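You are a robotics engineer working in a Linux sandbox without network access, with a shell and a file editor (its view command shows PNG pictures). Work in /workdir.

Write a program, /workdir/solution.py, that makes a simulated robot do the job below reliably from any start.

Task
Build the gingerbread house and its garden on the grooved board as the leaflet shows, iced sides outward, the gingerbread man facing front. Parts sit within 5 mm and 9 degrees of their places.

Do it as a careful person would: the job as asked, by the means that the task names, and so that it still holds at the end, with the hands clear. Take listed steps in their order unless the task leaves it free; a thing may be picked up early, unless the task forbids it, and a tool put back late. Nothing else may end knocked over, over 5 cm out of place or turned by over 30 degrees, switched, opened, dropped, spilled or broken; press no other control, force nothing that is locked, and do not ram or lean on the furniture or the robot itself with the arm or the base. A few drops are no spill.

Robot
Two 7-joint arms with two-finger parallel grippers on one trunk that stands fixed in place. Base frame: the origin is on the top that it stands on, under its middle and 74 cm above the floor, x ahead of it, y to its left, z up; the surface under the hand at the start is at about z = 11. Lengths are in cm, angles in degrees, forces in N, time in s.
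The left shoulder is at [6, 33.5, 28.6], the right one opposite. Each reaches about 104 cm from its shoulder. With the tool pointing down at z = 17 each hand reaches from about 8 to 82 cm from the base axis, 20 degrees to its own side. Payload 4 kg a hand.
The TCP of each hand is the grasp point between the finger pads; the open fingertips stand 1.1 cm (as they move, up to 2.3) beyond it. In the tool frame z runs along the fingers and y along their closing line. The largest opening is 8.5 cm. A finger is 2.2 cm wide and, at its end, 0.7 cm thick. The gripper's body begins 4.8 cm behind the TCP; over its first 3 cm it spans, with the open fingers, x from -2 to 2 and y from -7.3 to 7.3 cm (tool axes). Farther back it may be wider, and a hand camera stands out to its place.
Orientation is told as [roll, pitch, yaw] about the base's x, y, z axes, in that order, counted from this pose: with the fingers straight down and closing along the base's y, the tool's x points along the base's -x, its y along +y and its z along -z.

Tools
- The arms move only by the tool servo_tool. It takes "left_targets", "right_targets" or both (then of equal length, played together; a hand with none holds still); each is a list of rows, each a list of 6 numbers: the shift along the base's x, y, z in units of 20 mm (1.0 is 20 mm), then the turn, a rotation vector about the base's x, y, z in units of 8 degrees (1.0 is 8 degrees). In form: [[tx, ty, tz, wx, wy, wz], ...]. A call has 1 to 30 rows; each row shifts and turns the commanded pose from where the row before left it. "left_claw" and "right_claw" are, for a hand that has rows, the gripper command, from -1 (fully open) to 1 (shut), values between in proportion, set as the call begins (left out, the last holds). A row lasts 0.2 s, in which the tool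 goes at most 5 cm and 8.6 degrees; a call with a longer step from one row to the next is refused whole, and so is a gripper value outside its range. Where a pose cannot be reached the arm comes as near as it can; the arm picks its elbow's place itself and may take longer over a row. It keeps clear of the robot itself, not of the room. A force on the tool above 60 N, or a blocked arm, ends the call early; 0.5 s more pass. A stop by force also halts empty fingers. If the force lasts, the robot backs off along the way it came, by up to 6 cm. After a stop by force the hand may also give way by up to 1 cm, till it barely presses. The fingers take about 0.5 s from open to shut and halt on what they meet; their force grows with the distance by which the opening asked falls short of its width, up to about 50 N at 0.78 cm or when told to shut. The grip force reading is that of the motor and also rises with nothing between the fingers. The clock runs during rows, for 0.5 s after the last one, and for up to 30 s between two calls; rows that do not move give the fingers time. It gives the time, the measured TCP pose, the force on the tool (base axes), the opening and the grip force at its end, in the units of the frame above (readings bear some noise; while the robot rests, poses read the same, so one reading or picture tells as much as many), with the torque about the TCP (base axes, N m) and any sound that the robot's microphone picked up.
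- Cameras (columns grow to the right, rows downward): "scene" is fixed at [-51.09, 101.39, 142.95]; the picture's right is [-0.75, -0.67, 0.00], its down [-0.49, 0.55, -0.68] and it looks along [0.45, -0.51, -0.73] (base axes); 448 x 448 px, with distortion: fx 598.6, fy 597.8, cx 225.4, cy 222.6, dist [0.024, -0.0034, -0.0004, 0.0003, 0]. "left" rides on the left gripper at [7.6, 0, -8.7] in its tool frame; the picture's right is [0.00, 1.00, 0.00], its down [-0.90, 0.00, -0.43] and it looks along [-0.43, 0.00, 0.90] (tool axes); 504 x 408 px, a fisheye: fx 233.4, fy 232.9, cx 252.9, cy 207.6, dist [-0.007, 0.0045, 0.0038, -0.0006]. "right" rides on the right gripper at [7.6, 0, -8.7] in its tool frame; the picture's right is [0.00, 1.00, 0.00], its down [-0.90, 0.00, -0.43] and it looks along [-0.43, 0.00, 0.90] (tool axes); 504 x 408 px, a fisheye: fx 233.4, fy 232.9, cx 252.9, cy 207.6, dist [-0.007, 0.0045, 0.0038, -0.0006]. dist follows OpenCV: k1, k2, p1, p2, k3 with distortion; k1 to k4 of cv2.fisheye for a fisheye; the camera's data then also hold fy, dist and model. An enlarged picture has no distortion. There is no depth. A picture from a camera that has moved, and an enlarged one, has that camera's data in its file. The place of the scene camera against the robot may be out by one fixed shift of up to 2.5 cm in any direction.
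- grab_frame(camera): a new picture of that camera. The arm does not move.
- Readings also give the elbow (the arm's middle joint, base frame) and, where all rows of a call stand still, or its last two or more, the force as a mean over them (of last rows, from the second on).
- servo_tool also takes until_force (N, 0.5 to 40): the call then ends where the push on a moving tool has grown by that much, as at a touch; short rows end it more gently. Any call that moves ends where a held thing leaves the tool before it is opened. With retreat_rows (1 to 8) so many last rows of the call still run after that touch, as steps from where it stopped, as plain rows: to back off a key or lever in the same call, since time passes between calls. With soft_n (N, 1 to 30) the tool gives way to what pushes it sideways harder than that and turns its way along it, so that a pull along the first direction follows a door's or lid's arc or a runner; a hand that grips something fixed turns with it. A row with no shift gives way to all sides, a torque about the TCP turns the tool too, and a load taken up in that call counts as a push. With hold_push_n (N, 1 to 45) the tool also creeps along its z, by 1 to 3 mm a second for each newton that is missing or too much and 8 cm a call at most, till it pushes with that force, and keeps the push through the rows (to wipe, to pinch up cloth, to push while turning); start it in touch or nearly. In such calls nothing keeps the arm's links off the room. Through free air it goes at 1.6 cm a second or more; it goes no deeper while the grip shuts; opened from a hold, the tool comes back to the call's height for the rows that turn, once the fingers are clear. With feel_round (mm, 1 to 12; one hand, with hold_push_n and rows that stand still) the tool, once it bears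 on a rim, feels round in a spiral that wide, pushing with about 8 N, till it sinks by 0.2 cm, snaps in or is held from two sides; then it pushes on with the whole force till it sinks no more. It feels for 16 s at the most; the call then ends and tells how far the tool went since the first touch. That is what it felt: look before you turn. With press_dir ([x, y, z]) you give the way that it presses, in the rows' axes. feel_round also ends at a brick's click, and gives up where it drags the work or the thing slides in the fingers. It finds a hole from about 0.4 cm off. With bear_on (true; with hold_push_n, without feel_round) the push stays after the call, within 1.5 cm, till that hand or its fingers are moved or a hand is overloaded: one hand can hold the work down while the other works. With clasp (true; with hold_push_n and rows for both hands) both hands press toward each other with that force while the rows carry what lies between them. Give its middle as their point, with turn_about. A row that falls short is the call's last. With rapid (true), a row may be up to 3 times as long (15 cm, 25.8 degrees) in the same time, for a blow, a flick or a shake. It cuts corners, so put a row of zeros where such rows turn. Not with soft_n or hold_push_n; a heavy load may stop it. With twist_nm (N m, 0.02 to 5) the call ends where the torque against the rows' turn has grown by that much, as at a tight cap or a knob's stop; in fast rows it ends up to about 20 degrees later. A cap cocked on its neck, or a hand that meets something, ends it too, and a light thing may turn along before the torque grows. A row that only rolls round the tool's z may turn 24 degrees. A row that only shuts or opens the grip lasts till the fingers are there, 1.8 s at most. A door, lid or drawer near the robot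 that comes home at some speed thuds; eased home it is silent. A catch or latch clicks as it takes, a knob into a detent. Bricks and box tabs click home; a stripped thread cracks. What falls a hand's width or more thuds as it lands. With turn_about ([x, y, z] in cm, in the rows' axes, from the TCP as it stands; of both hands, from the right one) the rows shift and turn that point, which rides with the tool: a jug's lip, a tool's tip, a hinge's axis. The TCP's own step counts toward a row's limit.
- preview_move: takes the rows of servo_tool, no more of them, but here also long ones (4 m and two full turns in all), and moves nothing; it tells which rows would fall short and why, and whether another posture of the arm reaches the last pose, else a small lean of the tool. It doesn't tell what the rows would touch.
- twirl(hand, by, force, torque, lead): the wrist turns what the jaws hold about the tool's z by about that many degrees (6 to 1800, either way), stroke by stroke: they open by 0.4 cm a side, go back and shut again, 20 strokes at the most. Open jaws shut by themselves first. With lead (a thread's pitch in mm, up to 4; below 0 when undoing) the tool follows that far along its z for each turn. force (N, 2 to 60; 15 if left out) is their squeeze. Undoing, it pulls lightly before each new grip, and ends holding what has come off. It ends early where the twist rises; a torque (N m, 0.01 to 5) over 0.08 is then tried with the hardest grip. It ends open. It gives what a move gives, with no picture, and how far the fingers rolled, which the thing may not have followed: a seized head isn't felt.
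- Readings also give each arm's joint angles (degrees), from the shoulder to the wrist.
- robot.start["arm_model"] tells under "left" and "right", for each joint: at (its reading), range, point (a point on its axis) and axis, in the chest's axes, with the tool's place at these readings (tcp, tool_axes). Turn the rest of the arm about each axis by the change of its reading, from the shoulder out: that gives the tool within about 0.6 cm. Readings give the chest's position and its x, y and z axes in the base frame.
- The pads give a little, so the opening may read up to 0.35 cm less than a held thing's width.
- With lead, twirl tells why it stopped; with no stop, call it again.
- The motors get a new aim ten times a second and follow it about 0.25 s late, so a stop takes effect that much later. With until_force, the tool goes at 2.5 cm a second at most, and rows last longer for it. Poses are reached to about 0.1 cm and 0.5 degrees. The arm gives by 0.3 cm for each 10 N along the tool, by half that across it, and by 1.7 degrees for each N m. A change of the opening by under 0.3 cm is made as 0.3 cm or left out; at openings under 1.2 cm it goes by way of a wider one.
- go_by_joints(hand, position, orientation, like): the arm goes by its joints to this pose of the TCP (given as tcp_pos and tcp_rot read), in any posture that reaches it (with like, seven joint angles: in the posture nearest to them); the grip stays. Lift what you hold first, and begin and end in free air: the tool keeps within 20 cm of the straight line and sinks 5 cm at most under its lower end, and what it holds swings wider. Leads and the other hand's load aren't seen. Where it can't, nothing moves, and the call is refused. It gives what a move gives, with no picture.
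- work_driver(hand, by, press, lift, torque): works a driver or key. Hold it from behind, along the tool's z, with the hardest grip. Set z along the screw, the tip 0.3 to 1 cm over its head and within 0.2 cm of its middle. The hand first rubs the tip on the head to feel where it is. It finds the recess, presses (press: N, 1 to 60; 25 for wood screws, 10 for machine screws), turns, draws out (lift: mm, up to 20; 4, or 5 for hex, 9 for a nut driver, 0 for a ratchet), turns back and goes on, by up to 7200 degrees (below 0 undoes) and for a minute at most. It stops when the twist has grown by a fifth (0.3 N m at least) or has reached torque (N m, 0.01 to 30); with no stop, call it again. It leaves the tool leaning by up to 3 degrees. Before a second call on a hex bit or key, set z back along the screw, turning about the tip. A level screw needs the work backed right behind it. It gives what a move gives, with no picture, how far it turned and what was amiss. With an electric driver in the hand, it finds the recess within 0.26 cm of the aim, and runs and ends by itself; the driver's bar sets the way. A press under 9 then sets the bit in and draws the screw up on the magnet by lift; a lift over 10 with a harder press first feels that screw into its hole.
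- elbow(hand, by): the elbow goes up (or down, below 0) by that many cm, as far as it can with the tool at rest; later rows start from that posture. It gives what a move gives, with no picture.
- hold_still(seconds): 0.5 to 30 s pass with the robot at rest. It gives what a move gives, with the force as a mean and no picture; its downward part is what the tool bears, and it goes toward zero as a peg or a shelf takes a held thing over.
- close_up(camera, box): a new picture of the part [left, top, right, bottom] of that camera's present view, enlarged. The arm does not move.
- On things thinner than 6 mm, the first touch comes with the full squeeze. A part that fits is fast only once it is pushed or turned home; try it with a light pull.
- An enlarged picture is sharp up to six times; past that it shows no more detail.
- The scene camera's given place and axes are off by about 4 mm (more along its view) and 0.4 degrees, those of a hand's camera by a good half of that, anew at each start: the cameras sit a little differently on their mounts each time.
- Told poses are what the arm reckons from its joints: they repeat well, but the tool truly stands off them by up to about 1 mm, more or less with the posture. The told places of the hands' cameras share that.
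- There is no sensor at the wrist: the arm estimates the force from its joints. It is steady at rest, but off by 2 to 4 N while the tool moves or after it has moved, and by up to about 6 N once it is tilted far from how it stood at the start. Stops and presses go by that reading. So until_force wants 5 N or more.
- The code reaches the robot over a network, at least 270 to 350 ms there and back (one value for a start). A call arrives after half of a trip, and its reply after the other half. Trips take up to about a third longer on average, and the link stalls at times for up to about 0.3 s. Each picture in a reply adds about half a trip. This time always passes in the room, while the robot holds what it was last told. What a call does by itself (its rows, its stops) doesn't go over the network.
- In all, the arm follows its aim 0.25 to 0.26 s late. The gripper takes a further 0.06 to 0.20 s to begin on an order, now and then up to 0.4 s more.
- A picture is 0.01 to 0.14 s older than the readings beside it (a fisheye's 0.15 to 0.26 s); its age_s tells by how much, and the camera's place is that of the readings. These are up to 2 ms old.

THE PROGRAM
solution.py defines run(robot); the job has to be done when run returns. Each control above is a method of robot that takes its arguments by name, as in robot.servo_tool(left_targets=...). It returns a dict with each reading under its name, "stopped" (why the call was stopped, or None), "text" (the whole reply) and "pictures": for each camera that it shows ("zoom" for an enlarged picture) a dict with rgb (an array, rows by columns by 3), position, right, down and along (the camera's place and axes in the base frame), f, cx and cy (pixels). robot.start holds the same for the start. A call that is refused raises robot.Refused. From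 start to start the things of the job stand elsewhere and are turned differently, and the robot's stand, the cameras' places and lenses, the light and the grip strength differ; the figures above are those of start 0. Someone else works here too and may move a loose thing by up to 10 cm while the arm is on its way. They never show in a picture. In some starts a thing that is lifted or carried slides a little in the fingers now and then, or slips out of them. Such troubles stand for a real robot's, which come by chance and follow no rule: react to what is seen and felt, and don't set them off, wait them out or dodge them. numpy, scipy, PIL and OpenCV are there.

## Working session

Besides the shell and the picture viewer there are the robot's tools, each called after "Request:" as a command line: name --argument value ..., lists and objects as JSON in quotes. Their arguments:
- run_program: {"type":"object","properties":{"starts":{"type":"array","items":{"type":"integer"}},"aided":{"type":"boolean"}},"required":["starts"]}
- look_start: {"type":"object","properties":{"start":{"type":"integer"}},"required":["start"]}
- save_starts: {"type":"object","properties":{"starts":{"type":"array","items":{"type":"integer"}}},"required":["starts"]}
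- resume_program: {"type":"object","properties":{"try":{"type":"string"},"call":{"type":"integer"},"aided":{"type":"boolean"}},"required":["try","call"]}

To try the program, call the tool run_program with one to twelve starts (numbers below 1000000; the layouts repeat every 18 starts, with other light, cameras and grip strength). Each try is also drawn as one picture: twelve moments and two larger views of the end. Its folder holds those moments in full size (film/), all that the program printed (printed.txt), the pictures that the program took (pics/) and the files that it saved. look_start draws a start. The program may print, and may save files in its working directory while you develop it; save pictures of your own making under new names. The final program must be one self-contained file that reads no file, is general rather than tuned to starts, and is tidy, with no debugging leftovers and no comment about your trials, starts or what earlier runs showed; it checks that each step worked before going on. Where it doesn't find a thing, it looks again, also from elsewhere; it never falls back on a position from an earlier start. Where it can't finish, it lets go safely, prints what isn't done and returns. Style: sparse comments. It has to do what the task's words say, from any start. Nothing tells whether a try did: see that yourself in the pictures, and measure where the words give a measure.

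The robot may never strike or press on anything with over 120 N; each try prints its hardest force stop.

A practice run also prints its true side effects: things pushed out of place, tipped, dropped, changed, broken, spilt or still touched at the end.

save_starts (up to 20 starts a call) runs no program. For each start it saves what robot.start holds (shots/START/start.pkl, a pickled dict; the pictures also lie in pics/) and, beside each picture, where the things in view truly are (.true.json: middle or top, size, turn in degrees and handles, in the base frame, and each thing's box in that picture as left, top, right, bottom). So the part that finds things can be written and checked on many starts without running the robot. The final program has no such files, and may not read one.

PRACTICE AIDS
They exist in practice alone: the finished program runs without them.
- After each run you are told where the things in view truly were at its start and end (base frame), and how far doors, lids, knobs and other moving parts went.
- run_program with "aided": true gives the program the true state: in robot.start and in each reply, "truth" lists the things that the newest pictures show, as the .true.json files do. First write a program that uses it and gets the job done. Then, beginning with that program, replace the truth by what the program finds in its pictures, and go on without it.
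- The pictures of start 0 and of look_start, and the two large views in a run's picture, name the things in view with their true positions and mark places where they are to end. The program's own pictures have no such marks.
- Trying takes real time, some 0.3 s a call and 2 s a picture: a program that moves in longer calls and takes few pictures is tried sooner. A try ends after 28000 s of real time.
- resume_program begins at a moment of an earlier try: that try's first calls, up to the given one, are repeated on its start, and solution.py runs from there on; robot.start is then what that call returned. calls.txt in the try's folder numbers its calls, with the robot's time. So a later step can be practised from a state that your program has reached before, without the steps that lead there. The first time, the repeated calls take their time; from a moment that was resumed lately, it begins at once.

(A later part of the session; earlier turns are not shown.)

View /workdir/dev/a.png

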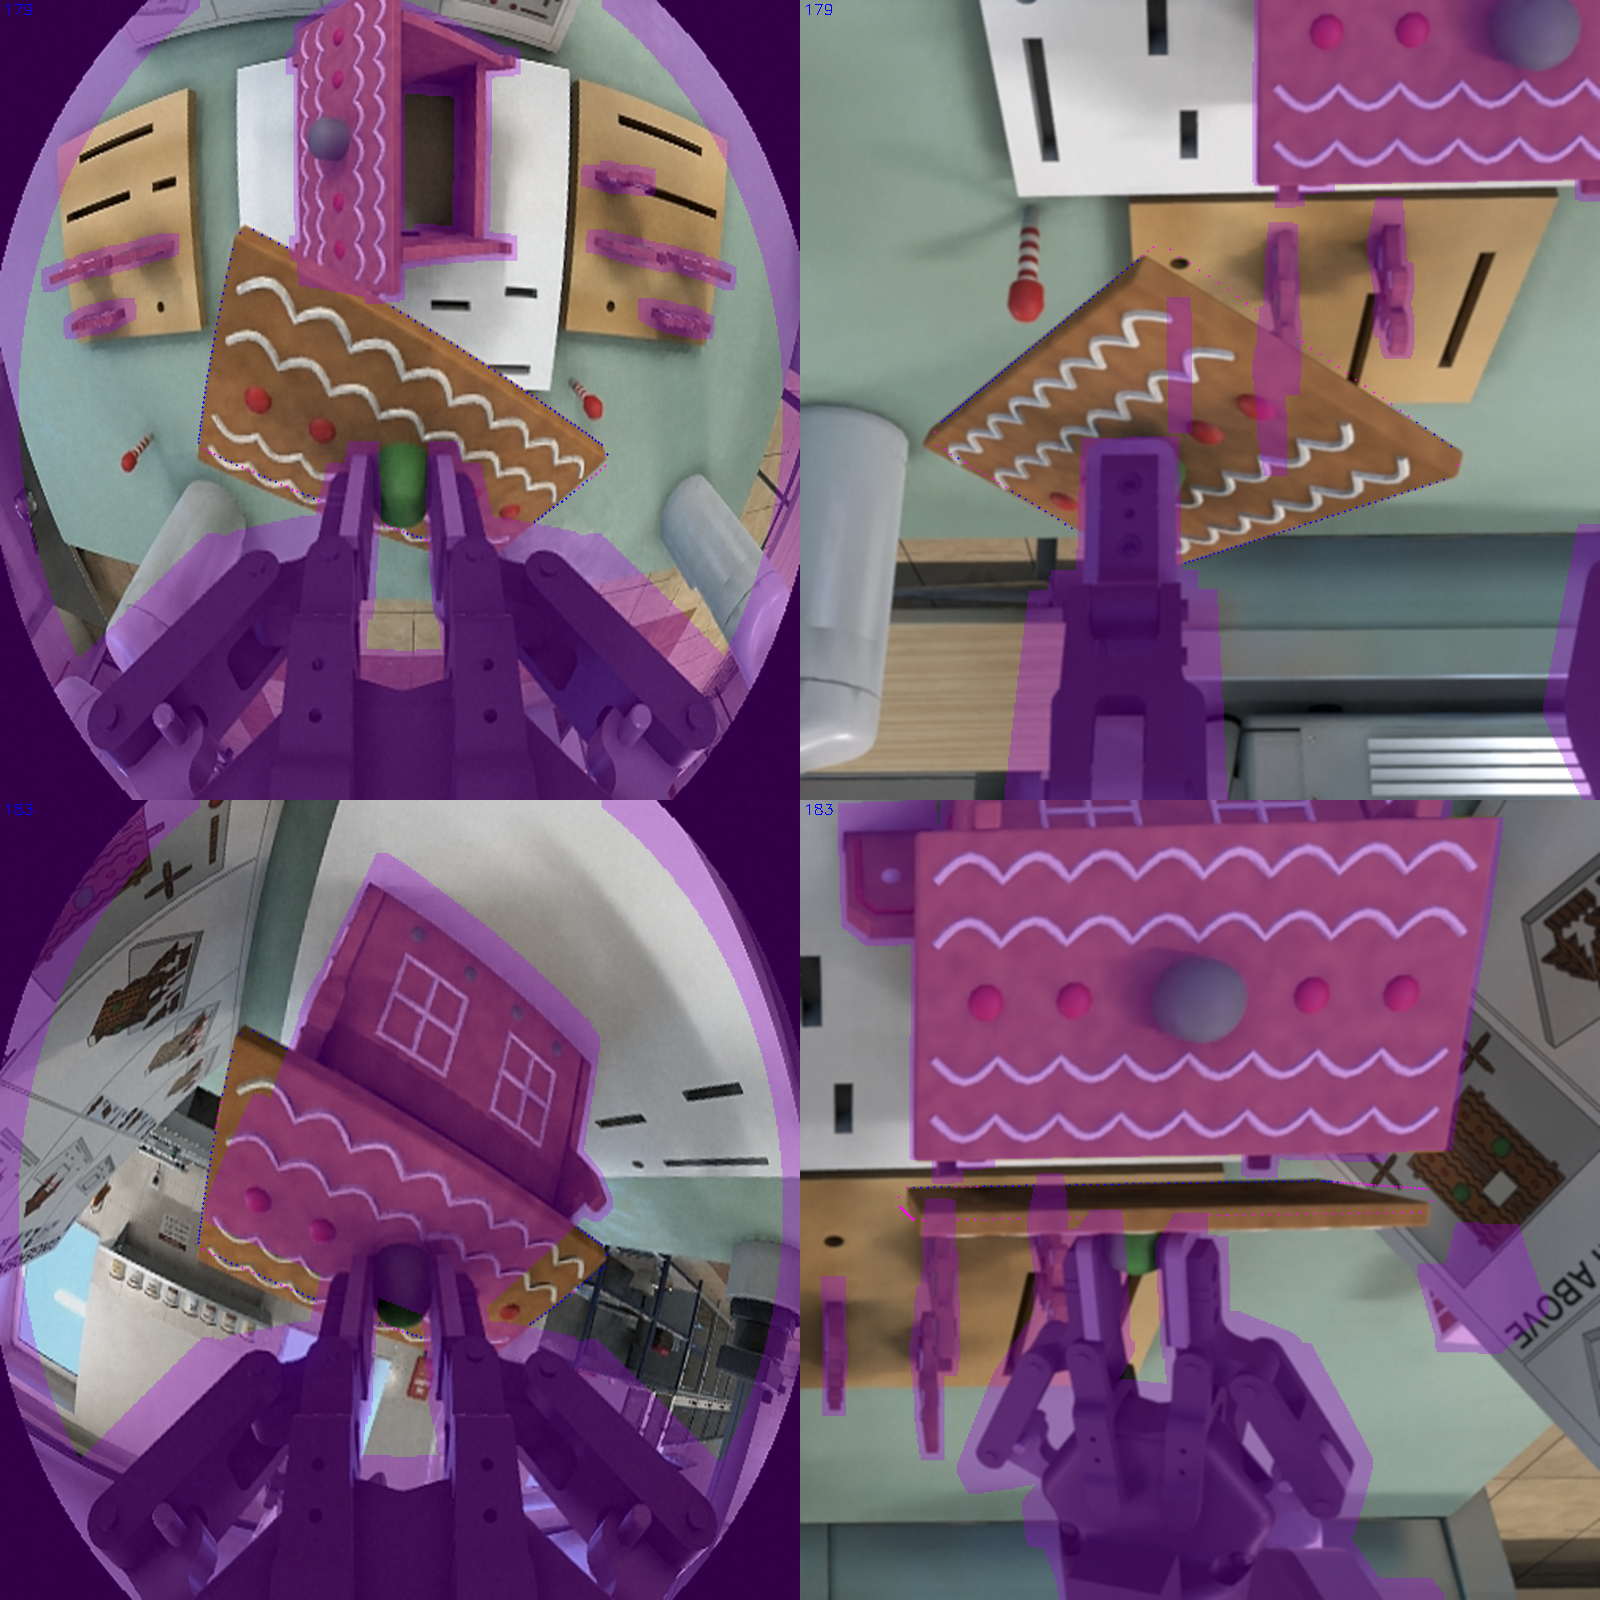

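```bash
cd /workdir; cmp solution.py dev/clean035.py && echo same
```

```text
same
```

Request:
run_program --starts '[120,121,122,123,124,125,7026,80017,900014,10808,55027,333339]' --aided false

```text
start 120: the program ran to its end; ended at 772 s after 455 calls; force stops 0; side effects: none; picture: runs/036_start120/film.png
truly, at the start (base frame, cm): grooved board middle [32.5, 2.3, 0.9], turned -85.0 degrees; doorway gable middle [43.5, 28.5, 6.7], turned -90.0 degrees; plain gable middle [43.5, -26.5, 6.7], turned -90.0 degrees; biscuit door middle [38.5, 21.7, 3.1], turned -90.0 degrees; gingerbread man middle [38.5, -20.3, 3.9], turned -90.0 degrees; window wall middle [38.5, 31.7, 4.1], turned -90.0 degrees; lower tree half middle [33.5, 23.9, 4.3], turned -90.0 degrees; upper tree half middle [33.5, 33.1, 4.4], turned -90.0 degrees; biscuit fence middle [28.5, 32.5, 2.5], turned -90.0 degrees; candy post middle [44.5, 42.3, 3.2], turned -58.0 degrees; window wall middle [38.5, -29.7, 4.1], turned -90.0 degrees; lower tree half middle [33.5, -21.9, 4.3], turned -90.0 degrees; upper tree half middle [33.5, -31.1, 4.4], turned -90.0 degrees; biscuit fence middle [28.5, -30.5, 2.5], turned -90.0 degrees; candy post middle [40.6, -40.4, 3.2], turned 158.0 degrees; roof panel middle [26.4, 51.4, 1.3], turned 23.0 degrees
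truly, at the end (base frame, cm): grooved board middle [32.5, 2.3, 0.9], turned -85.0 degrees; doorway gable middle [31.3, 2.2, 6.9], turned -85.0 degrees; plain gable middle [42.6, 3.1, 6.9], turned 95.0 degrees; biscuit door middle [28.9, 4.2, 3.3], turned -175.0 degrees; gingerbread man middle [26.9, -2.4, 4.1], turned -85.0 degrees; window wall middle [36.6, 7.8, 4.3], turned -175.0 degrees; lower tree half middle [26.8, 12.5, 4.5], turned -85.0 degrees; upper tree half middle [26.9, 12.5, 5.8], turned -175.0 degrees; biscuit fence middle [21.0, 9.9, 2.7], turned -85.0 degrees; candy post middle [21.5, 4.1, 3.8], turned -114.0 degrees; window wall middle [37.5, -2.4, 4.3], turned 5.0 degrees; lower tree half middle [28.6, -8.7, 4.5], turned -85.0 degrees; upper tree half middle [28.6, -8.7, 5.8], turned -175.0 degrees; biscuit fence middle [22.5, -7.1, 2.7], turned -85.0 degrees; candy post middle [21.9, -1.3, 3.8], turned -138.0 degrees; roof panel middle [36.6, 6.9, 11.2], turned -85.0 degrees
The house and its garden are built.

start 121: the program ran to its end; ended at 830 s after 471 calls; force stops 0; side effects: none; picture: runs/036_start121/film.png
truly, at the start (base frame, cm): grooved board middle [28.7, -3.5, 0.9], turned -91.0 degrees; doorway gable middle [38.5, 23.5, 6.7], turned -90.0 degrees; plain gable middle [38.5, -31.5, 6.7], turned -90.0 degrees; biscuit door middle [33.5, 16.7, 3.1], turned -90.0 degrees; gingerbread man middle [33.5, -25.3, 3.9], turned -90.0 degrees; window wall middle [33.5, 26.7, 4.1], turned -90.0 degrees; lower tree half middle [28.5, 18.9, 4.3], turned -90.0 degrees; upper tree half middle [28.5, 28.1, 4.4], turned -90.0 degrees; biscuit fence middle [23.5, 27.5, 2.5], turned -90.0 degrees; candy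 post middle [44.6, 9.1, 3.2], turned -26.0 degrees; window wall middle [33.5, -34.7, 4.1], turned -90.0 degrees; lower tree half middle [28.5, -26.9, 4.3], turned -90.0 degrees; upper tree half middle [28.5, -36.1, 4.4], turned -90.0 degrees; biscuit fence middle [23.5, -35.5, 2.5], turned -90.0 degrees; candy post middle [20.6, -53.4, 3.2], turned -99.0 degrees; roof panel middle [20.8, 43.7, 1.3], turned 158.0 degrees
truly, at the end (base frame, cm): grooved board middle [28.7, -3.5, 0.9], turned -91.0 degrees; doorway gable middle [27.5, -3.5, 6.9], turned -91.0 degrees; plain gable middle [38.9, -3.7, 6.9], turned 89.0 degrees; biscuit door middle [25.3, -1.2, 3.3], turned 179.0 degrees; gingerbread man middle [22.6, -7.5, 4.1], turned -91.0 degrees; window wall middle [33.4, 1.6, 4.3], turned 179.0 degrees; lower tree half middle [24.1, 7.3, 4.5], turned -91.0 degrees; upper tree half middle [24.1, 7.2, 5.8], turned -1.0 degrees; biscuit fence middle [18.1, 5.3, 2.7], turned -92.0 degrees; candy post middle [18.0, -0.5, 3.8], turned -56.0 degrees; lower tree half middle [23.7, -13.9, 4.5], turned -91.0 degrees; upper tree half middle [23.7, -13.9, 5.8], turned -1.0 degrees; biscuit fence middle [17.7, -11.8, 2.7], turned -91.0 degrees; candy post middle [17.9, -6.0, 3.8], turned -10.0 degrees; roof panel middle [33.2, -7.9, 11.2], turned -91.0 degrees; roof panel middle [33.4, 0.7, 11.2], turned -91.0 degrees
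The house and its garden are built.

start 122: the program ran to its end; ended at 947 s after 527 calls; force stops 0; side effects: none; picture: runs/036_start122/film.png
truly, at the start (base frame, cm): grooved board middle [21.2, -4.8, 0.9], turned -88.0 degrees; doorway gable middle [28.5, 23.5, 6.7], turned -90.0 degrees; plain gable middle [28.5, -31.5, 6.7], turned -90.0 degrees; biscuit door middle [23.5, 16.7, 3.1], turned -90.0 degrees; gingerbread man middle [23.5, -25.3, 3.9], turned -90.0 degrees; window wall middle [23.5, 26.7, 4.1], turned -90.0 degrees; lower tree half middle [18.5, 18.9, 4.3], turned -90.0 degrees; upper tree half middle [18.5, 28.1, 4.4], turned -90.0 degrees; biscuit fence middle [13.5, 27.5, 2.5], turned -90.0 degrees; candy post middle [20.9, 12.7, 3.2], turned 96.0 degrees; window wall middle [23.5, -34.7, 4.1], turned -90.0 degrees; lower tree half middle [18.5, -26.9, 4.3], turned -90.0 degrees; upper tree half middle [18.5, -36.1, 4.4], turned -90.0 degrees; biscuit fence middle [13.5, -35.5, 2.5], turned -90.0 degrees; candy post middle [28.9, -42.1, 3.2], turned 132.0 degrees; roof panel middle [21.1, 45.4, 1.3], turned -112.0 degrees
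truly, at the end (base frame, cm): grooved board middle [21.2, -4.8, 0.9], turned -88.0 degrees; doorway gable middle [20.1, -4.9, 6.9], turned -88.0 degrees; plain gable middle [31.4, -4.5, 6.9], turned 92.0 degrees; biscuit door middle [17.7, -2.7, 3.3], turned -178.0 degrees; gingerbread man middle [15.3, -9.2, 4.1], turned -88.0 degrees; window wall middle [25.9, -9.8, 4.3], turned 2.0 degrees; lower tree half middle [16.0, 5.6, 4.5], turned -88.0 degrees; upper tree half middle [16.8, -15.5, 5.8], turned 2.0 degrees; biscuit fence middle [10.1, 3.3, 2.7], turned 92.0 degrees; candy post middle [10.3, -2.5, 3.8], turned 157.0 degrees; lower tree half middle [16.8, -15.6, 4.5], turned -88.0 degrees; upper tree half middle [16.0, 5.6, 5.8], turned -178.0 degrees; biscuit fence middle [10.7, -13.7, 2.7], turned -88.0 degrees; candy post middle [10.5, -7.9, 3.8], turned -106.0 degrees; roof panel middle [25.7, -0.4, 11.2], turned 92.0 degrees; roof panel middle [25.8, -9.0, 11.2], turned -88.0 degrees
The house and its garden are built.

start 123: the program ran to its end; ended at 763 s after 469 calls; force stops 0; side effects: none; picture: runs/036_start123/film.png
truly, at the start (base frame, cm): grooved board middle [33.3, 16.3, 0.9], turned -93.0 degrees; doorway gable middle [38.5, 43.5, 6.7], turned -90.0 degrees; plain gable middle [38.5, -11.5, 6.7], turned -90.0 degrees; biscuit door middle [33.5, 36.7, 3.1], turned -90.0 degrees; gingerbread man middle [33.5, -5.3, 3.9], turned -90.0 degrees; window wall middle [33.5, 46.7, 4.1], turned -90.0 degrees; lower tree half middle [28.5, 38.9, 4.3], turned -90.0 degrees; upper tree half middle [28.5, 48.1, 4.4], turned -90.0 degrees; biscuit fence middle [23.5, 47.5, 2.5], turned -90.0 degrees; candy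 post middle [19.4, 59.4, 3.2], turned -174.0 degrees; window wall middle [33.5, -14.7, 4.1], turned -90.0 degrees; lower tree half middle [28.5, -6.9, 4.3], turned -90.0 degrees; upper tree half middle [28.5, -16.1, 4.4], turned -90.0 degrees; biscuit fence middle [23.5, -15.5, 2.5], turned -90.0 degrees; candy post middle [9.0, 19.0, 3.2], turned -46.0 degrees; roof panel middle [6.2, 47.5, 1.3], turned 155.0 degrees
truly, at the end (base frame, cm): grooved board middle [33.3, 16.3, 0.9], turned -93.0 degrees; doorway gable middle [32.1, 16.3, 6.9], turned -93.0 degrees; plain gable middle [43.4, 15.7, 6.9], turned 87.0 degrees; biscuit door middle [29.9, 18.6, 3.3], turned 177.0 degrees; gingerbread man middle [27.0, 12.3, 4.1], turned -93.0 degrees; window wall middle [38.1, 21.2, 4.3], turned 177.0 degrees; lower tree half middle [29.0, 27.1, 4.5], turned 87.0 degrees; upper tree half middle [29.0, 27.1, 5.8], turned 177.0 degrees; biscuit fence middle [22.9, 25.3, 2.7], turned 87.0 degrees; candy post middle [22.6, 19.5, 3.8], turned 64.0 degrees; window wall middle [37.5, 10.9, 4.3], turned -3.0 degrees; lower tree half middle [27.9, 5.9, 4.5], turned -94.0 degrees; upper tree half middle [27.9, 6.0, 5.8], turned 177.0 degrees; biscuit fence middle [22.1, 8.3, 2.7], turned -93.0 degrees; candy post middle [22.3, 14.1, 3.8], turned -19.0 degrees; roof panel middle [38.0, 20.3, 11.2], turned 87.0 degrees
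The house and its garden are built.

start 124: the program ran to its end; ended at 743 s after 460 calls; force stops 0; side effects: none; picture: runs/036_start124/film.png
truly, at the start (base frame, cm): grooved board middle [37.9, -9.7, 0.9], turned -91.0 degrees; doorway gable middle [43.5, 18.5, 6.7], turned -90.0 degrees; plain gable middle [43.5, -36.5, 6.7], turned -90.0 degrees; biscuit door middle [38.5, 11.7, 3.1], turned -90.0 degrees; gingerbread man middle [38.5, -30.3, 3.9], turned -90.0 degrees; window wall middle [38.5, 21.7, 4.1], turned -90.0 degrees; lower tree half middle [33.5, 13.9, 4.3], turned -90.0 degrees; upper tree half middle [33.5, 23.1, 4.4], turned -90.0 degrees; biscuit fence middle [28.5, 22.5, 2.5], turned -90.0 degrees; candy post middle [55.6, 22.1, 3.2], turned 136.0 degrees; window wall middle [38.5, -39.7, 4.1], turned -90.0 degrees; lower tree half middle [33.5, -31.9, 4.3], turned -90.0 degrees; upper tree half middle [33.5, -41.1, 4.4], turned -90.0 degrees; biscuit fence middle [28.5, -40.5, 2.5], turned -90.0 degrees; candy post middle [21.7, -25.1, 3.2], turned 42.0 degrees; roof panel middle [21.9, 36.3, 1.3], turned -79.0 degrees
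truly, at the end (base frame, cm): grooved board middle [37.9, -9.7, 0.9], turned -91.0 degrees; doorway gable middle [36.7, -9.7, 6.9], turned -91.0 degrees; plain gable middle [48.1, -9.9, 6.9], turned 89.0 degrees; biscuit door middle [34.5, -7.5, 3.3], turned 179.0 degrees; gingerbread man middle [31.8, -13.8, 4.1], turned -91.0 degrees; window wall middle [42.5, -4.7, 4.3], turned 179.0 degrees; lower tree half middle [33.3, 0.9, 4.5], turned -91.0 degrees; upper tree half middle [33.3, 1.0, 5.8], turned -1.0 degrees; biscuit fence middle [27.2, -1.0, 2.7], turned -91.0 degrees; candy post middle [27.1, -6.9, 3.8], turned 75.0 degrees; window wall middle [42.4, -14.9, 4.3], turned -1.0 degrees; lower tree half middle [32.9, -20.3, 4.5], turned -91.0 degrees; upper tree half middle [32.9, -20.3, 5.8], turned 0.0 degrees; biscuit fence middle [26.9, -18.1, 2.7], turned 89.0 degrees; candy post middle [27.0, -12.3, 3.8], turned 70.0 degrees; roof panel middle [42.4, -5.5, 11.2], turned -91.0 degrees
The house and its garden are built.

start 125: the program ran to its end; ended at 827 s after 468 calls; force stops 0; side effects: none; picture: runs/036_start125/film.png
truly, at the start (base frame, cm): grooved board middle [32.3, 5.1, 0.9], turned -96.0 degrees; doorway gable middle [38.5, 33.5, 6.7], turned -90.0 degrees; plain gable middle [38.5, -21.5, 6.7], turned -90.0 degrees; biscuit door middle [33.5, 26.7, 3.1], turned -90.0 degrees; gingerbread man middle [33.5, -15.3, 3.9], turned -90.0 degrees; window wall middle [33.5, 36.7, 4.1], turned -90.0 degrees; lower tree half middle [28.5, 28.9, 4.3], turned -90.0 degrees; upper tree half middle [28.5, 38.1, 4.4], turned -90.0 degrees; biscuit fence middle [23.5, 37.5, 2.5], turned -90.0 degrees; candy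 post middle [51.3, 35.7, 3.2], turned 56.0 degrees; window wall middle [33.5, -24.7, 4.1], turned -90.0 degrees; lower tree half middle [28.5, -16.9, 4.3], turned -90.0 degrees; upper tree half middle [28.5, -26.1, 4.4], turned -90.0 degrees; biscuit fence middle [23.5, -25.5, 2.5], turned -90.0 degrees; candy post middle [15.7, -10.6, 3.2], turned -159.0 degrees; roof panel middle [43.6, 54.2, 1.3], turned 46.0 degrees
truly, at the end (base frame, cm): grooved board middle [32.3, 5.1, 0.9], turned -96.0 degrees; doorway gable middle [31.2, 5.2, 6.9], turned -96.0 degrees; plain gable middle [42.4, 4.1, 6.9], turned 85.0 degrees; biscuit door middle [29.1, 7.6, 3.3], turned 174.0 degrees; gingerbread man middle [25.9, 1.6, 4.1], turned -96.0 degrees; window wall middle [37.3, 9.8, 4.3], turned 175.0 degrees; lower tree half middle [28.5, 16.1, 4.5], turned -96.0 degrees; upper tree half middle [28.6, 16.1, 5.8], turned 174.0 degrees; biscuit fence middle [22.3, 14.7, 2.7], turned 85.0 degrees; candy post middle [21.8, 8.9, 3.8], turned -9.0 degrees; window wall middle [36.4, -0.4, 4.3], turned -6.0 degrees; lower tree half middle [26.5, -4.9, 4.5], turned -96.0 degrees; upper tree half middle [26.5, -4.9, 5.8], turned 174.0 degrees; biscuit fence middle [20.8, -2.3, 2.7], turned -96.0 degrees; candy post middle [21.3, 3.4, 3.8], turned -164.0 degrees; roof panel middle [37.2, 9.0, 11.2], turned -95.0 degrees
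The house and its garden are built.

start 7026: the program ran to its end; ended at 867 s after 501 calls; force stops 0; side effects: none; picture: runs/036_start7026/film.png
truly, at the start (base frame, cm): grooved board middle [25.0, -0.6, 0.9], turned -90.0 degrees; doorway gable middle [33.5, 28.5, 6.7], turned -90.0 degrees; plain gable middle [33.5, -26.5, 6.7], turned -90.0 degrees; biscuit door middle [28.5, 21.7, 3.1], turned -90.0 degrees; gingerbread man middle [28.5, -20.3, 3.9], turned -90.0 degrees; window wall middle [28.5, 31.7, 4.1], turned -90.0 degrees; lower tree half middle [23.5, 23.9, 4.3], turned -90.0 degrees; upper tree half middle [23.5, 33.1, 4.4], turned -90.0 degrees; biscuit fence middle [18.5, 32.5, 2.5], turned -90.0 degrees; candy post middle [37.3, 24.1, 3.2], turned 34.0 degrees; window wall middle [28.5, -29.7, 4.1], turned -90.0 degrees; lower tree half middle [23.5, -21.9, 4.3], turned -90.0 degrees; upper tree half middle [23.5, -31.1, 4.4], turned -90.0 degrees; biscuit fence middle [18.5, -30.5, 2.5], turned -90.0 degrees; candy post middle [55.6, -36.1, 3.2], turned 45.0 degrees; roof panel middle [11.2, 47.3, 1.3], turned -120.0 degrees
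truly, at the end (base frame, cm): grooved board middle [25.0, -0.6, 0.9], turned -90.0 degrees; doorway gable middle [23.8, -0.6, 6.9], turned -90.0 degrees; plain gable middle [35.2, -0.6, 6.9], turned 90.0 degrees; biscuit door middle [21.6, 1.7, 3.3], turned 180.0 degrees; gingerbread man middle [19.0, -4.7, 4.1], turned -90.0 degrees; window wall middle [29.5, 4.6, 4.3], turned -180.0 degrees; lower tree half middle [20.2, 10.0, 4.5], turned -90.0 degrees; upper tree half middle [20.2, -11.2, 5.8], turned 0.0 degrees; biscuit fence middle [14.2, -9.1, 2.7], turned 90.0 degrees; candy post middle [14.2, 2.1, 3.8], turned 34.0 degrees; window wall middle [29.6, -5.7, 4.3], turned 0.0 degrees; lower tree half middle [20.2, -11.2, 4.5], turned -90.0 degrees; upper tree half middle [20.1, 10.0, 5.8], turned 179.0 degrees; biscuit fence middle [14.2, 8.0, 2.7], turned 90.0 degrees; candy post middle [14.2, -3.3, 3.8], turned 75.0 degrees; roof panel middle [29.3, 3.7, 11.2], turned 90.0 degrees
The house and its garden are built.

start 80017: the program ran to its end; ended at 1058 s after 585 calls; force stops 0; side effects: none; picture: runs/036_start80017/film.png
truly, at the start (base frame, cm): grooved board middle [21.3, -6.1, 0.9], turned -89.0 degrees; doorway gable middle [28.5, 23.5, 6.7], turned -90.0 degrees; plain gable middle [28.5, -31.5, 6.7], turned -90.0 degrees; biscuit door middle [23.5, 16.7, 3.1], turned -90.0 degrees; gingerbread man middle [23.5, -25.3, 3.9], turned -90.0 degrees; window wall middle [23.5, 26.7, 4.1], turned -90.0 degrees; lower tree half middle [18.5, 18.9, 4.3], turned -90.0 degrees; upper tree half middle [18.5, 28.1, 4.4], turned -90.0 degrees; biscuit fence middle [13.5, 27.5, 2.5], turned -90.0 degrees; window wall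 middle [23.5, -34.7, 4.1], turned -90.0 degrees; lower tree half middle [18.5, -26.9, 4.3], turned -90.0 degrees; upper tree half middle [18.5, -36.1, 4.4], turned -90.0 degrees; biscuit fence middle [13.5, -35.5, 2.5], turned -90.0 degrees; candy post middle [34.3, -25.1, 3.2], turned 109.0 degrees; roof panel middle [32.8, 43.2, 1.3], turned 102.0 degrees; roof panel middle [42.3, -47.9, 1.3], turned -85.0 degrees
truly, at the end (base frame, cm): grooved board middle [21.3, -6.1, 0.9], turned -89.0 degrees; doorway gable middle [20.1, -6.2, 6.9], turned -89.0 degrees; plain gable middle [31.5, -5.9, 6.9], turned 91.0 degrees; biscuit door middle [17.8, -4.0, 3.3], turned -179.0 degrees; gingerbread man middle [15.4, -10.5, 4.1], turned -89.0 degrees; window wall middle [26.0, -11.2, 4.3], turned 1.0 degrees; lower tree half middle [16.2, 4.4, 4.5], turned -89.0 degrees; upper tree half middle [16.2, 4.4, 5.8], turned -179.0 degrees; biscuit fence middle [10.3, 2.1, 2.7], turned 91.0 degrees; candy post middle [10.4, -3.6, 3.8], turned 167.0 degrees; lower tree half middle [16.7, -16.8, 4.5], turned -89.0 degrees; upper tree half middle [16.7, -16.9, 5.8], turned -179.0 degrees; biscuit fence middle [10.7, -14.9, 2.7], turned -89.0 degrees; candy post middle [10.6, -9.1, 3.8], turned 171.0 degrees; roof panel middle [25.9, -10.3, 11.2], turned -89.0 degrees; roof panel middle [25.7, -1.7, 11.2], turned 91.0 degrees
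The house and its garden are built.

start 900014: the program ran to its end; ended at 915 s after 531 calls; force stops 0; side effects: none; picture: runs/036_start900014/film.png
truly, at the start (base frame, cm): grooved board middle [21.2, -4.8, 0.9], turned -88.0 degrees; doorway gable middle [28.5, 23.5, 6.7], turned -90.0 degrees; plain gable middle [28.5, -31.5, 6.7], turned -90.0 degrees; biscuit door middle [23.5, 16.7, 3.1], turned -90.0 degrees; gingerbread man middle [23.5, -25.3, 3.9], turned -90.0 degrees; window wall middle [23.5, 26.7, 4.1], turned -90.0 degrees; lower tree half middle [18.5, 18.9, 4.3], turned -90.0 degrees; upper tree half middle [18.5, 28.1, 4.4], turned -90.0 degrees; biscuit fence middle [13.5, 27.5, 2.5], turned -90.0 degrees; candy post middle [20.9, 12.7, 3.2], turned 96.0 degrees; window wall middle [23.5, -34.7, 4.1], turned -90.0 degrees; lower tree half middle [18.5, -26.9, 4.3], turned -90.0 degrees; upper tree half middle [18.5, -36.1, 4.4], turned -90.0 degrees; biscuit fence middle [13.5, -35.5, 2.5], turned -90.0 degrees; candy post middle [28.9, -42.1, 3.2], turned 132.0 degrees; roof panel middle [21.1, 45.4, 1.3], turned -112.0 degrees
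truly, at the end (base frame, cm): grooved board middle [21.2, -4.8, 0.9], turned -88.0 degrees; doorway gable middle [20.0, -4.9, 6.9], turned -88.0 degrees; plain gable middle [31.4, -4.5, 6.9], turned 92.0 degrees; biscuit door middle [17.7, -2.8, 3.3], turned -178.0 degrees; gingerbread man middle [15.3, -9.2, 4.1], turned -88.0 degrees; window wall middle [25.9, -9.8, 4.3], turned 2.0 degrees; lower tree half middle [16.0, 5.6, 4.5], turned -88.0 degrees; upper tree half middle [16.8, -15.6, 5.8], turned 2.0 degrees; biscuit fence middle [10.1, 3.3, 2.7], turned 92.0 degrees; candy post middle [10.3, -2.5, 3.8], turned 157.0 degrees; lower tree half middle [16.8, -15.6, 4.5], turned -88.0 degrees; upper tree half middle [16.0, 5.7, 5.8], turned -178.0 degrees; biscuit fence middle [10.7, -13.7, 2.7], turned -88.0 degrees; candy post middle [10.5, -7.9, 3.8], turned -106.0 degrees; roof panel middle [25.4, -0.4, 11.2], turned -88.0 degrees; roof panel middle [25.8, -9.0, 11.2], turned -88.0 degrees
The house and its garden are built.

start 10808: the program ran to its end; ended at 861 s after 511 calls; force stops 0; side effects: none; picture: runs/036_start10808/film.png
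truly, at the start (base frame, cm): grooved board middle [33.6, 8.8, 0.9], turned -90.0 degrees; doorway gable middle [43.5, 38.5, 6.7], turned -90.0 degrees; plain gable middle [43.5, -16.5, 6.7], turned -90.0 degrees; biscuit door middle [38.5, 31.7, 3.1], turned -90.0 degrees; gingerbread man middle [38.5, -10.3, 3.9], turned -90.0 degrees; window wall middle [38.5, 41.7, 4.1], turned -90.0 degrees; lower tree half middle [33.5, 33.9, 4.3], turned -90.0 degrees; upper tree half middle [33.5, 43.1, 4.4], turned -90.0 degrees; biscuit fence middle [28.5, 42.5, 2.5], turned -90.0 degrees; candy post middle [15.4, 39.8, 3.2], turned 168.0 degrees; window wall middle [38.5, -19.7, 4.1], turned -90.0 degrees; lower tree half middle [33.5, -11.9, 4.3], turned -90.0 degrees; upper tree half middle [33.5, -21.1, 4.4], turned -90.0 degrees; biscuit fence middle [28.5, -20.5, 2.5], turned -90.0 degrees; candy post middle [21.4, -9.0, 3.2], turned 32.0 degrees; roof panel middle [27.4, 60.8, 1.3], turned -65.0 degrees
truly, at the end (base frame, cm): grooved board middle [33.7, 8.8, 0.9], turned -90.0 degrees; doorway gable middle [32.5, 8.8, 6.9], turned -90.0 degrees; plain gable middle [43.8, 8.8, 6.9], turned 90.0 degrees; biscuit door middle [30.2, 11.0, 3.3], turned -179.0 degrees; gingerbread man middle [27.7, 4.6, 4.1], turned -90.0 degrees; window wall middle [38.2, 14.0, 4.3], turned -180.0 degrees; lower tree half middle [28.8, 19.4, 4.5], turned -90.0 degrees; upper tree half middle [28.7, 19.5, 5.8], turned -180.0 degrees; biscuit fence middle [22.8, 17.3, 2.7], turned 90.0 degrees; candy post middle [22.8, 11.5, 3.8], turned 17.0 degrees; window wall middle [38.3, 3.7, 4.3], turned 0.0 degrees; lower tree half middle [28.9, -1.8, 4.5], turned -89.0 degrees; upper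 tree half middle [28.9, -1.8, 5.8], turned -179.0 degrees; biscuit fence middle [22.9, 0.2, 2.7], turned -90.0 degrees; candy post middle [22.9, 6.1, 3.8], turned 33.0 degrees; roof panel middle [38.1, 13.1, 11.2], turned -90.0 degrees
The house and its garden are built.

start 55027: the program ran to its end; ended at 791 s after 468 calls; force stops 0; side effects: none; picture: runs/036_start55027/film.png
truly, at the start (base frame, cm): grooved board middle [33.5, 22.0, 0.9], turned -92.0 degrees; doorway gable middle [43.5, 48.5, 6.7], turned -90.0 degrees; plain gable middle [43.5, -6.5, 6.7], turned -90.0 degrees; biscuit door middle [38.5, 41.7, 3.1], turned -90.0 degrees; gingerbread man middle [38.5, -0.3, 3.9], turned -90.0 degrees; window wall middle [38.5, 51.7, 4.1], turned -90.0 degrees; lower tree half middle [33.5, 43.9, 4.3], turned -90.0 degrees; upper tree half middle [33.5, 53.1, 4.4], turned -90.0 degrees; biscuit fence middle [28.5, 52.5, 2.5], turned -90.0 degrees; candy post middle [38.5, 60.3, 3.2], turned 134.0 degrees; window wall middle [38.5, -9.7, 4.1], turned -90.0 degrees; lower tree half middle [33.5, -1.9, 4.3], turned -90.0 degrees; upper tree half middle [33.5, -11.1, 4.4], turned -90.0 degrees; biscuit fence middle [28.5, -10.5, 2.5], turned -90.0 degrees; candy post middle [54.4, -4.5, 3.2], turned 85.0 degrees; roof panel middle [14.7, 65.8, 1.3], turned -90.0 degrees
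truly, at the end (base frame, cm): grooved board middle [33.5, 22.0, 0.9], turned -92.0 degrees; doorway gable middle [32.3, 22.0, 6.9], turned -91.0 degrees; plain gable middle [43.6, 21.7, 6.9], turned 89.0 degrees; biscuit door middle [30.2, 24.3, 3.3], turned 179.0 degrees; gingerbread man middle [27.4, 18.0, 4.1], turned -91.0 degrees; lower tree half middle [29.0, 32.7, 4.5], turned -92.0 degrees; upper tree half middle [28.9, 32.8, 5.8], turned 178.0 degrees; biscuit fence middle [22.9, 30.8, 2.7], turned -92.0 degrees; candy post middle [22.8, 25.0, 3.8], turned 42.0 degrees; window wall middle [37.9, 16.8, 4.3], turned -2.0 degrees; lower tree half middle [28.4, 11.6, 4.5], turned -92.0 degrees; upper tree half middle [28.3, 11.6, 5.8], turned 178.0 degrees; biscuit fence middle [22.5, 13.8, 2.7], turned -92.0 degrees; candy post middle [22.6, 19.6, 3.8], turned 53.0 degrees; roof panel middle [38.1, 26.2, 11.2], turned -92.0 degrees; roof panel middle [37.8, 17.6, 11.2], turned -92.0 degrees
The house and its garden are built.

start 333339: the program ran to its end; ended at 782 s after 473 calls; force stops 0; side effects: none; picture: runs/036_start333339/film.png
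truly, at the start (base frame, cm): grooved board middle [33.3, 16.3, 0.9], turned -93.0 degrees; doorway gable middle [38.5, 43.5, 6.7], turned -90.0 degrees; plain gable middle [38.5, -11.5, 6.7], turned -90.0 degrees; biscuit door middle [33.5, 36.7, 3.1], turned -90.0 degrees; gingerbread man middle [33.5, -5.3, 3.9], turned -90.0 degrees; window wall middle [33.5, 46.7, 4.1], turned -90.0 degrees; lower tree half middle [28.5, 38.9, 4.3], turned -90.0 degrees; upper tree half middle [28.5, 48.1, 4.4], turned -90.0 degrees; biscuit fence middle [23.5, 47.5, 2.5], turned -90.0 degrees; candy post middle [19.4, 59.4, 3.2], turned -174.0 degrees; window wall middle [33.5, -14.7, 4.1], turned -90.0 degrees; lower tree half middle [28.5, -6.9, 4.3], turned -90.0 degrees; upper tree half middle [28.5, -16.1, 4.4], turned -90.0 degrees; biscuit fence middle [23.5, -15.5, 2.5], turned -90.0 degrees; candy post middle [9.0, 19.0, 3.2], turned -46.0 degrees; roof panel middle [6.2, 47.5, 1.3], turned 155.0 degrees
truly, at the end (base frame, cm): grooved board middle [33.3, 16.3, 0.9], turned -93.0 degrees; doorway gable middle [32.1, 16.3, 6.9], turned -93.0 degrees; plain gable middle [43.4, 15.7, 6.9], turned 87.0 degrees; biscuit door middle [29.9, 18.6, 3.3], turned 177.0 degrees; gingerbread man middle [27.0, 12.3, 4.1], turned -93.0 degrees; lower tree half middle [29.0, 27.1, 4.5], turned 87.0 degrees; upper tree half middle [29.0, 27.1, 5.8], turned 177.0 degrees; biscuit fence middle [22.9, 25.3, 2.7], turned 87.0 degrees; candy post middle [22.6, 19.5, 3.8], turned 64.0 degrees; window wall middle [37.5, 10.9, 4.3], turned -3.0 degrees; lower tree half middle [28.0, 5.9, 4.5], turned -93.0 degrees; upper tree half middle [28.0, 5.9, 5.8], turned 177.0 degrees;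 biscuit fence middle [22.0, 8.3, 2.7], turned -93.0 degrees; candy post middle [22.3, 14.1, 3.8], turned -20.0 degrees; roof panel middle [37.9, 20.3, 11.2], turned 87.0 degrees; roof panel middle [37.6, 11.7, 11.2], turned 87.0 degrees
The house and its garden are built.
```

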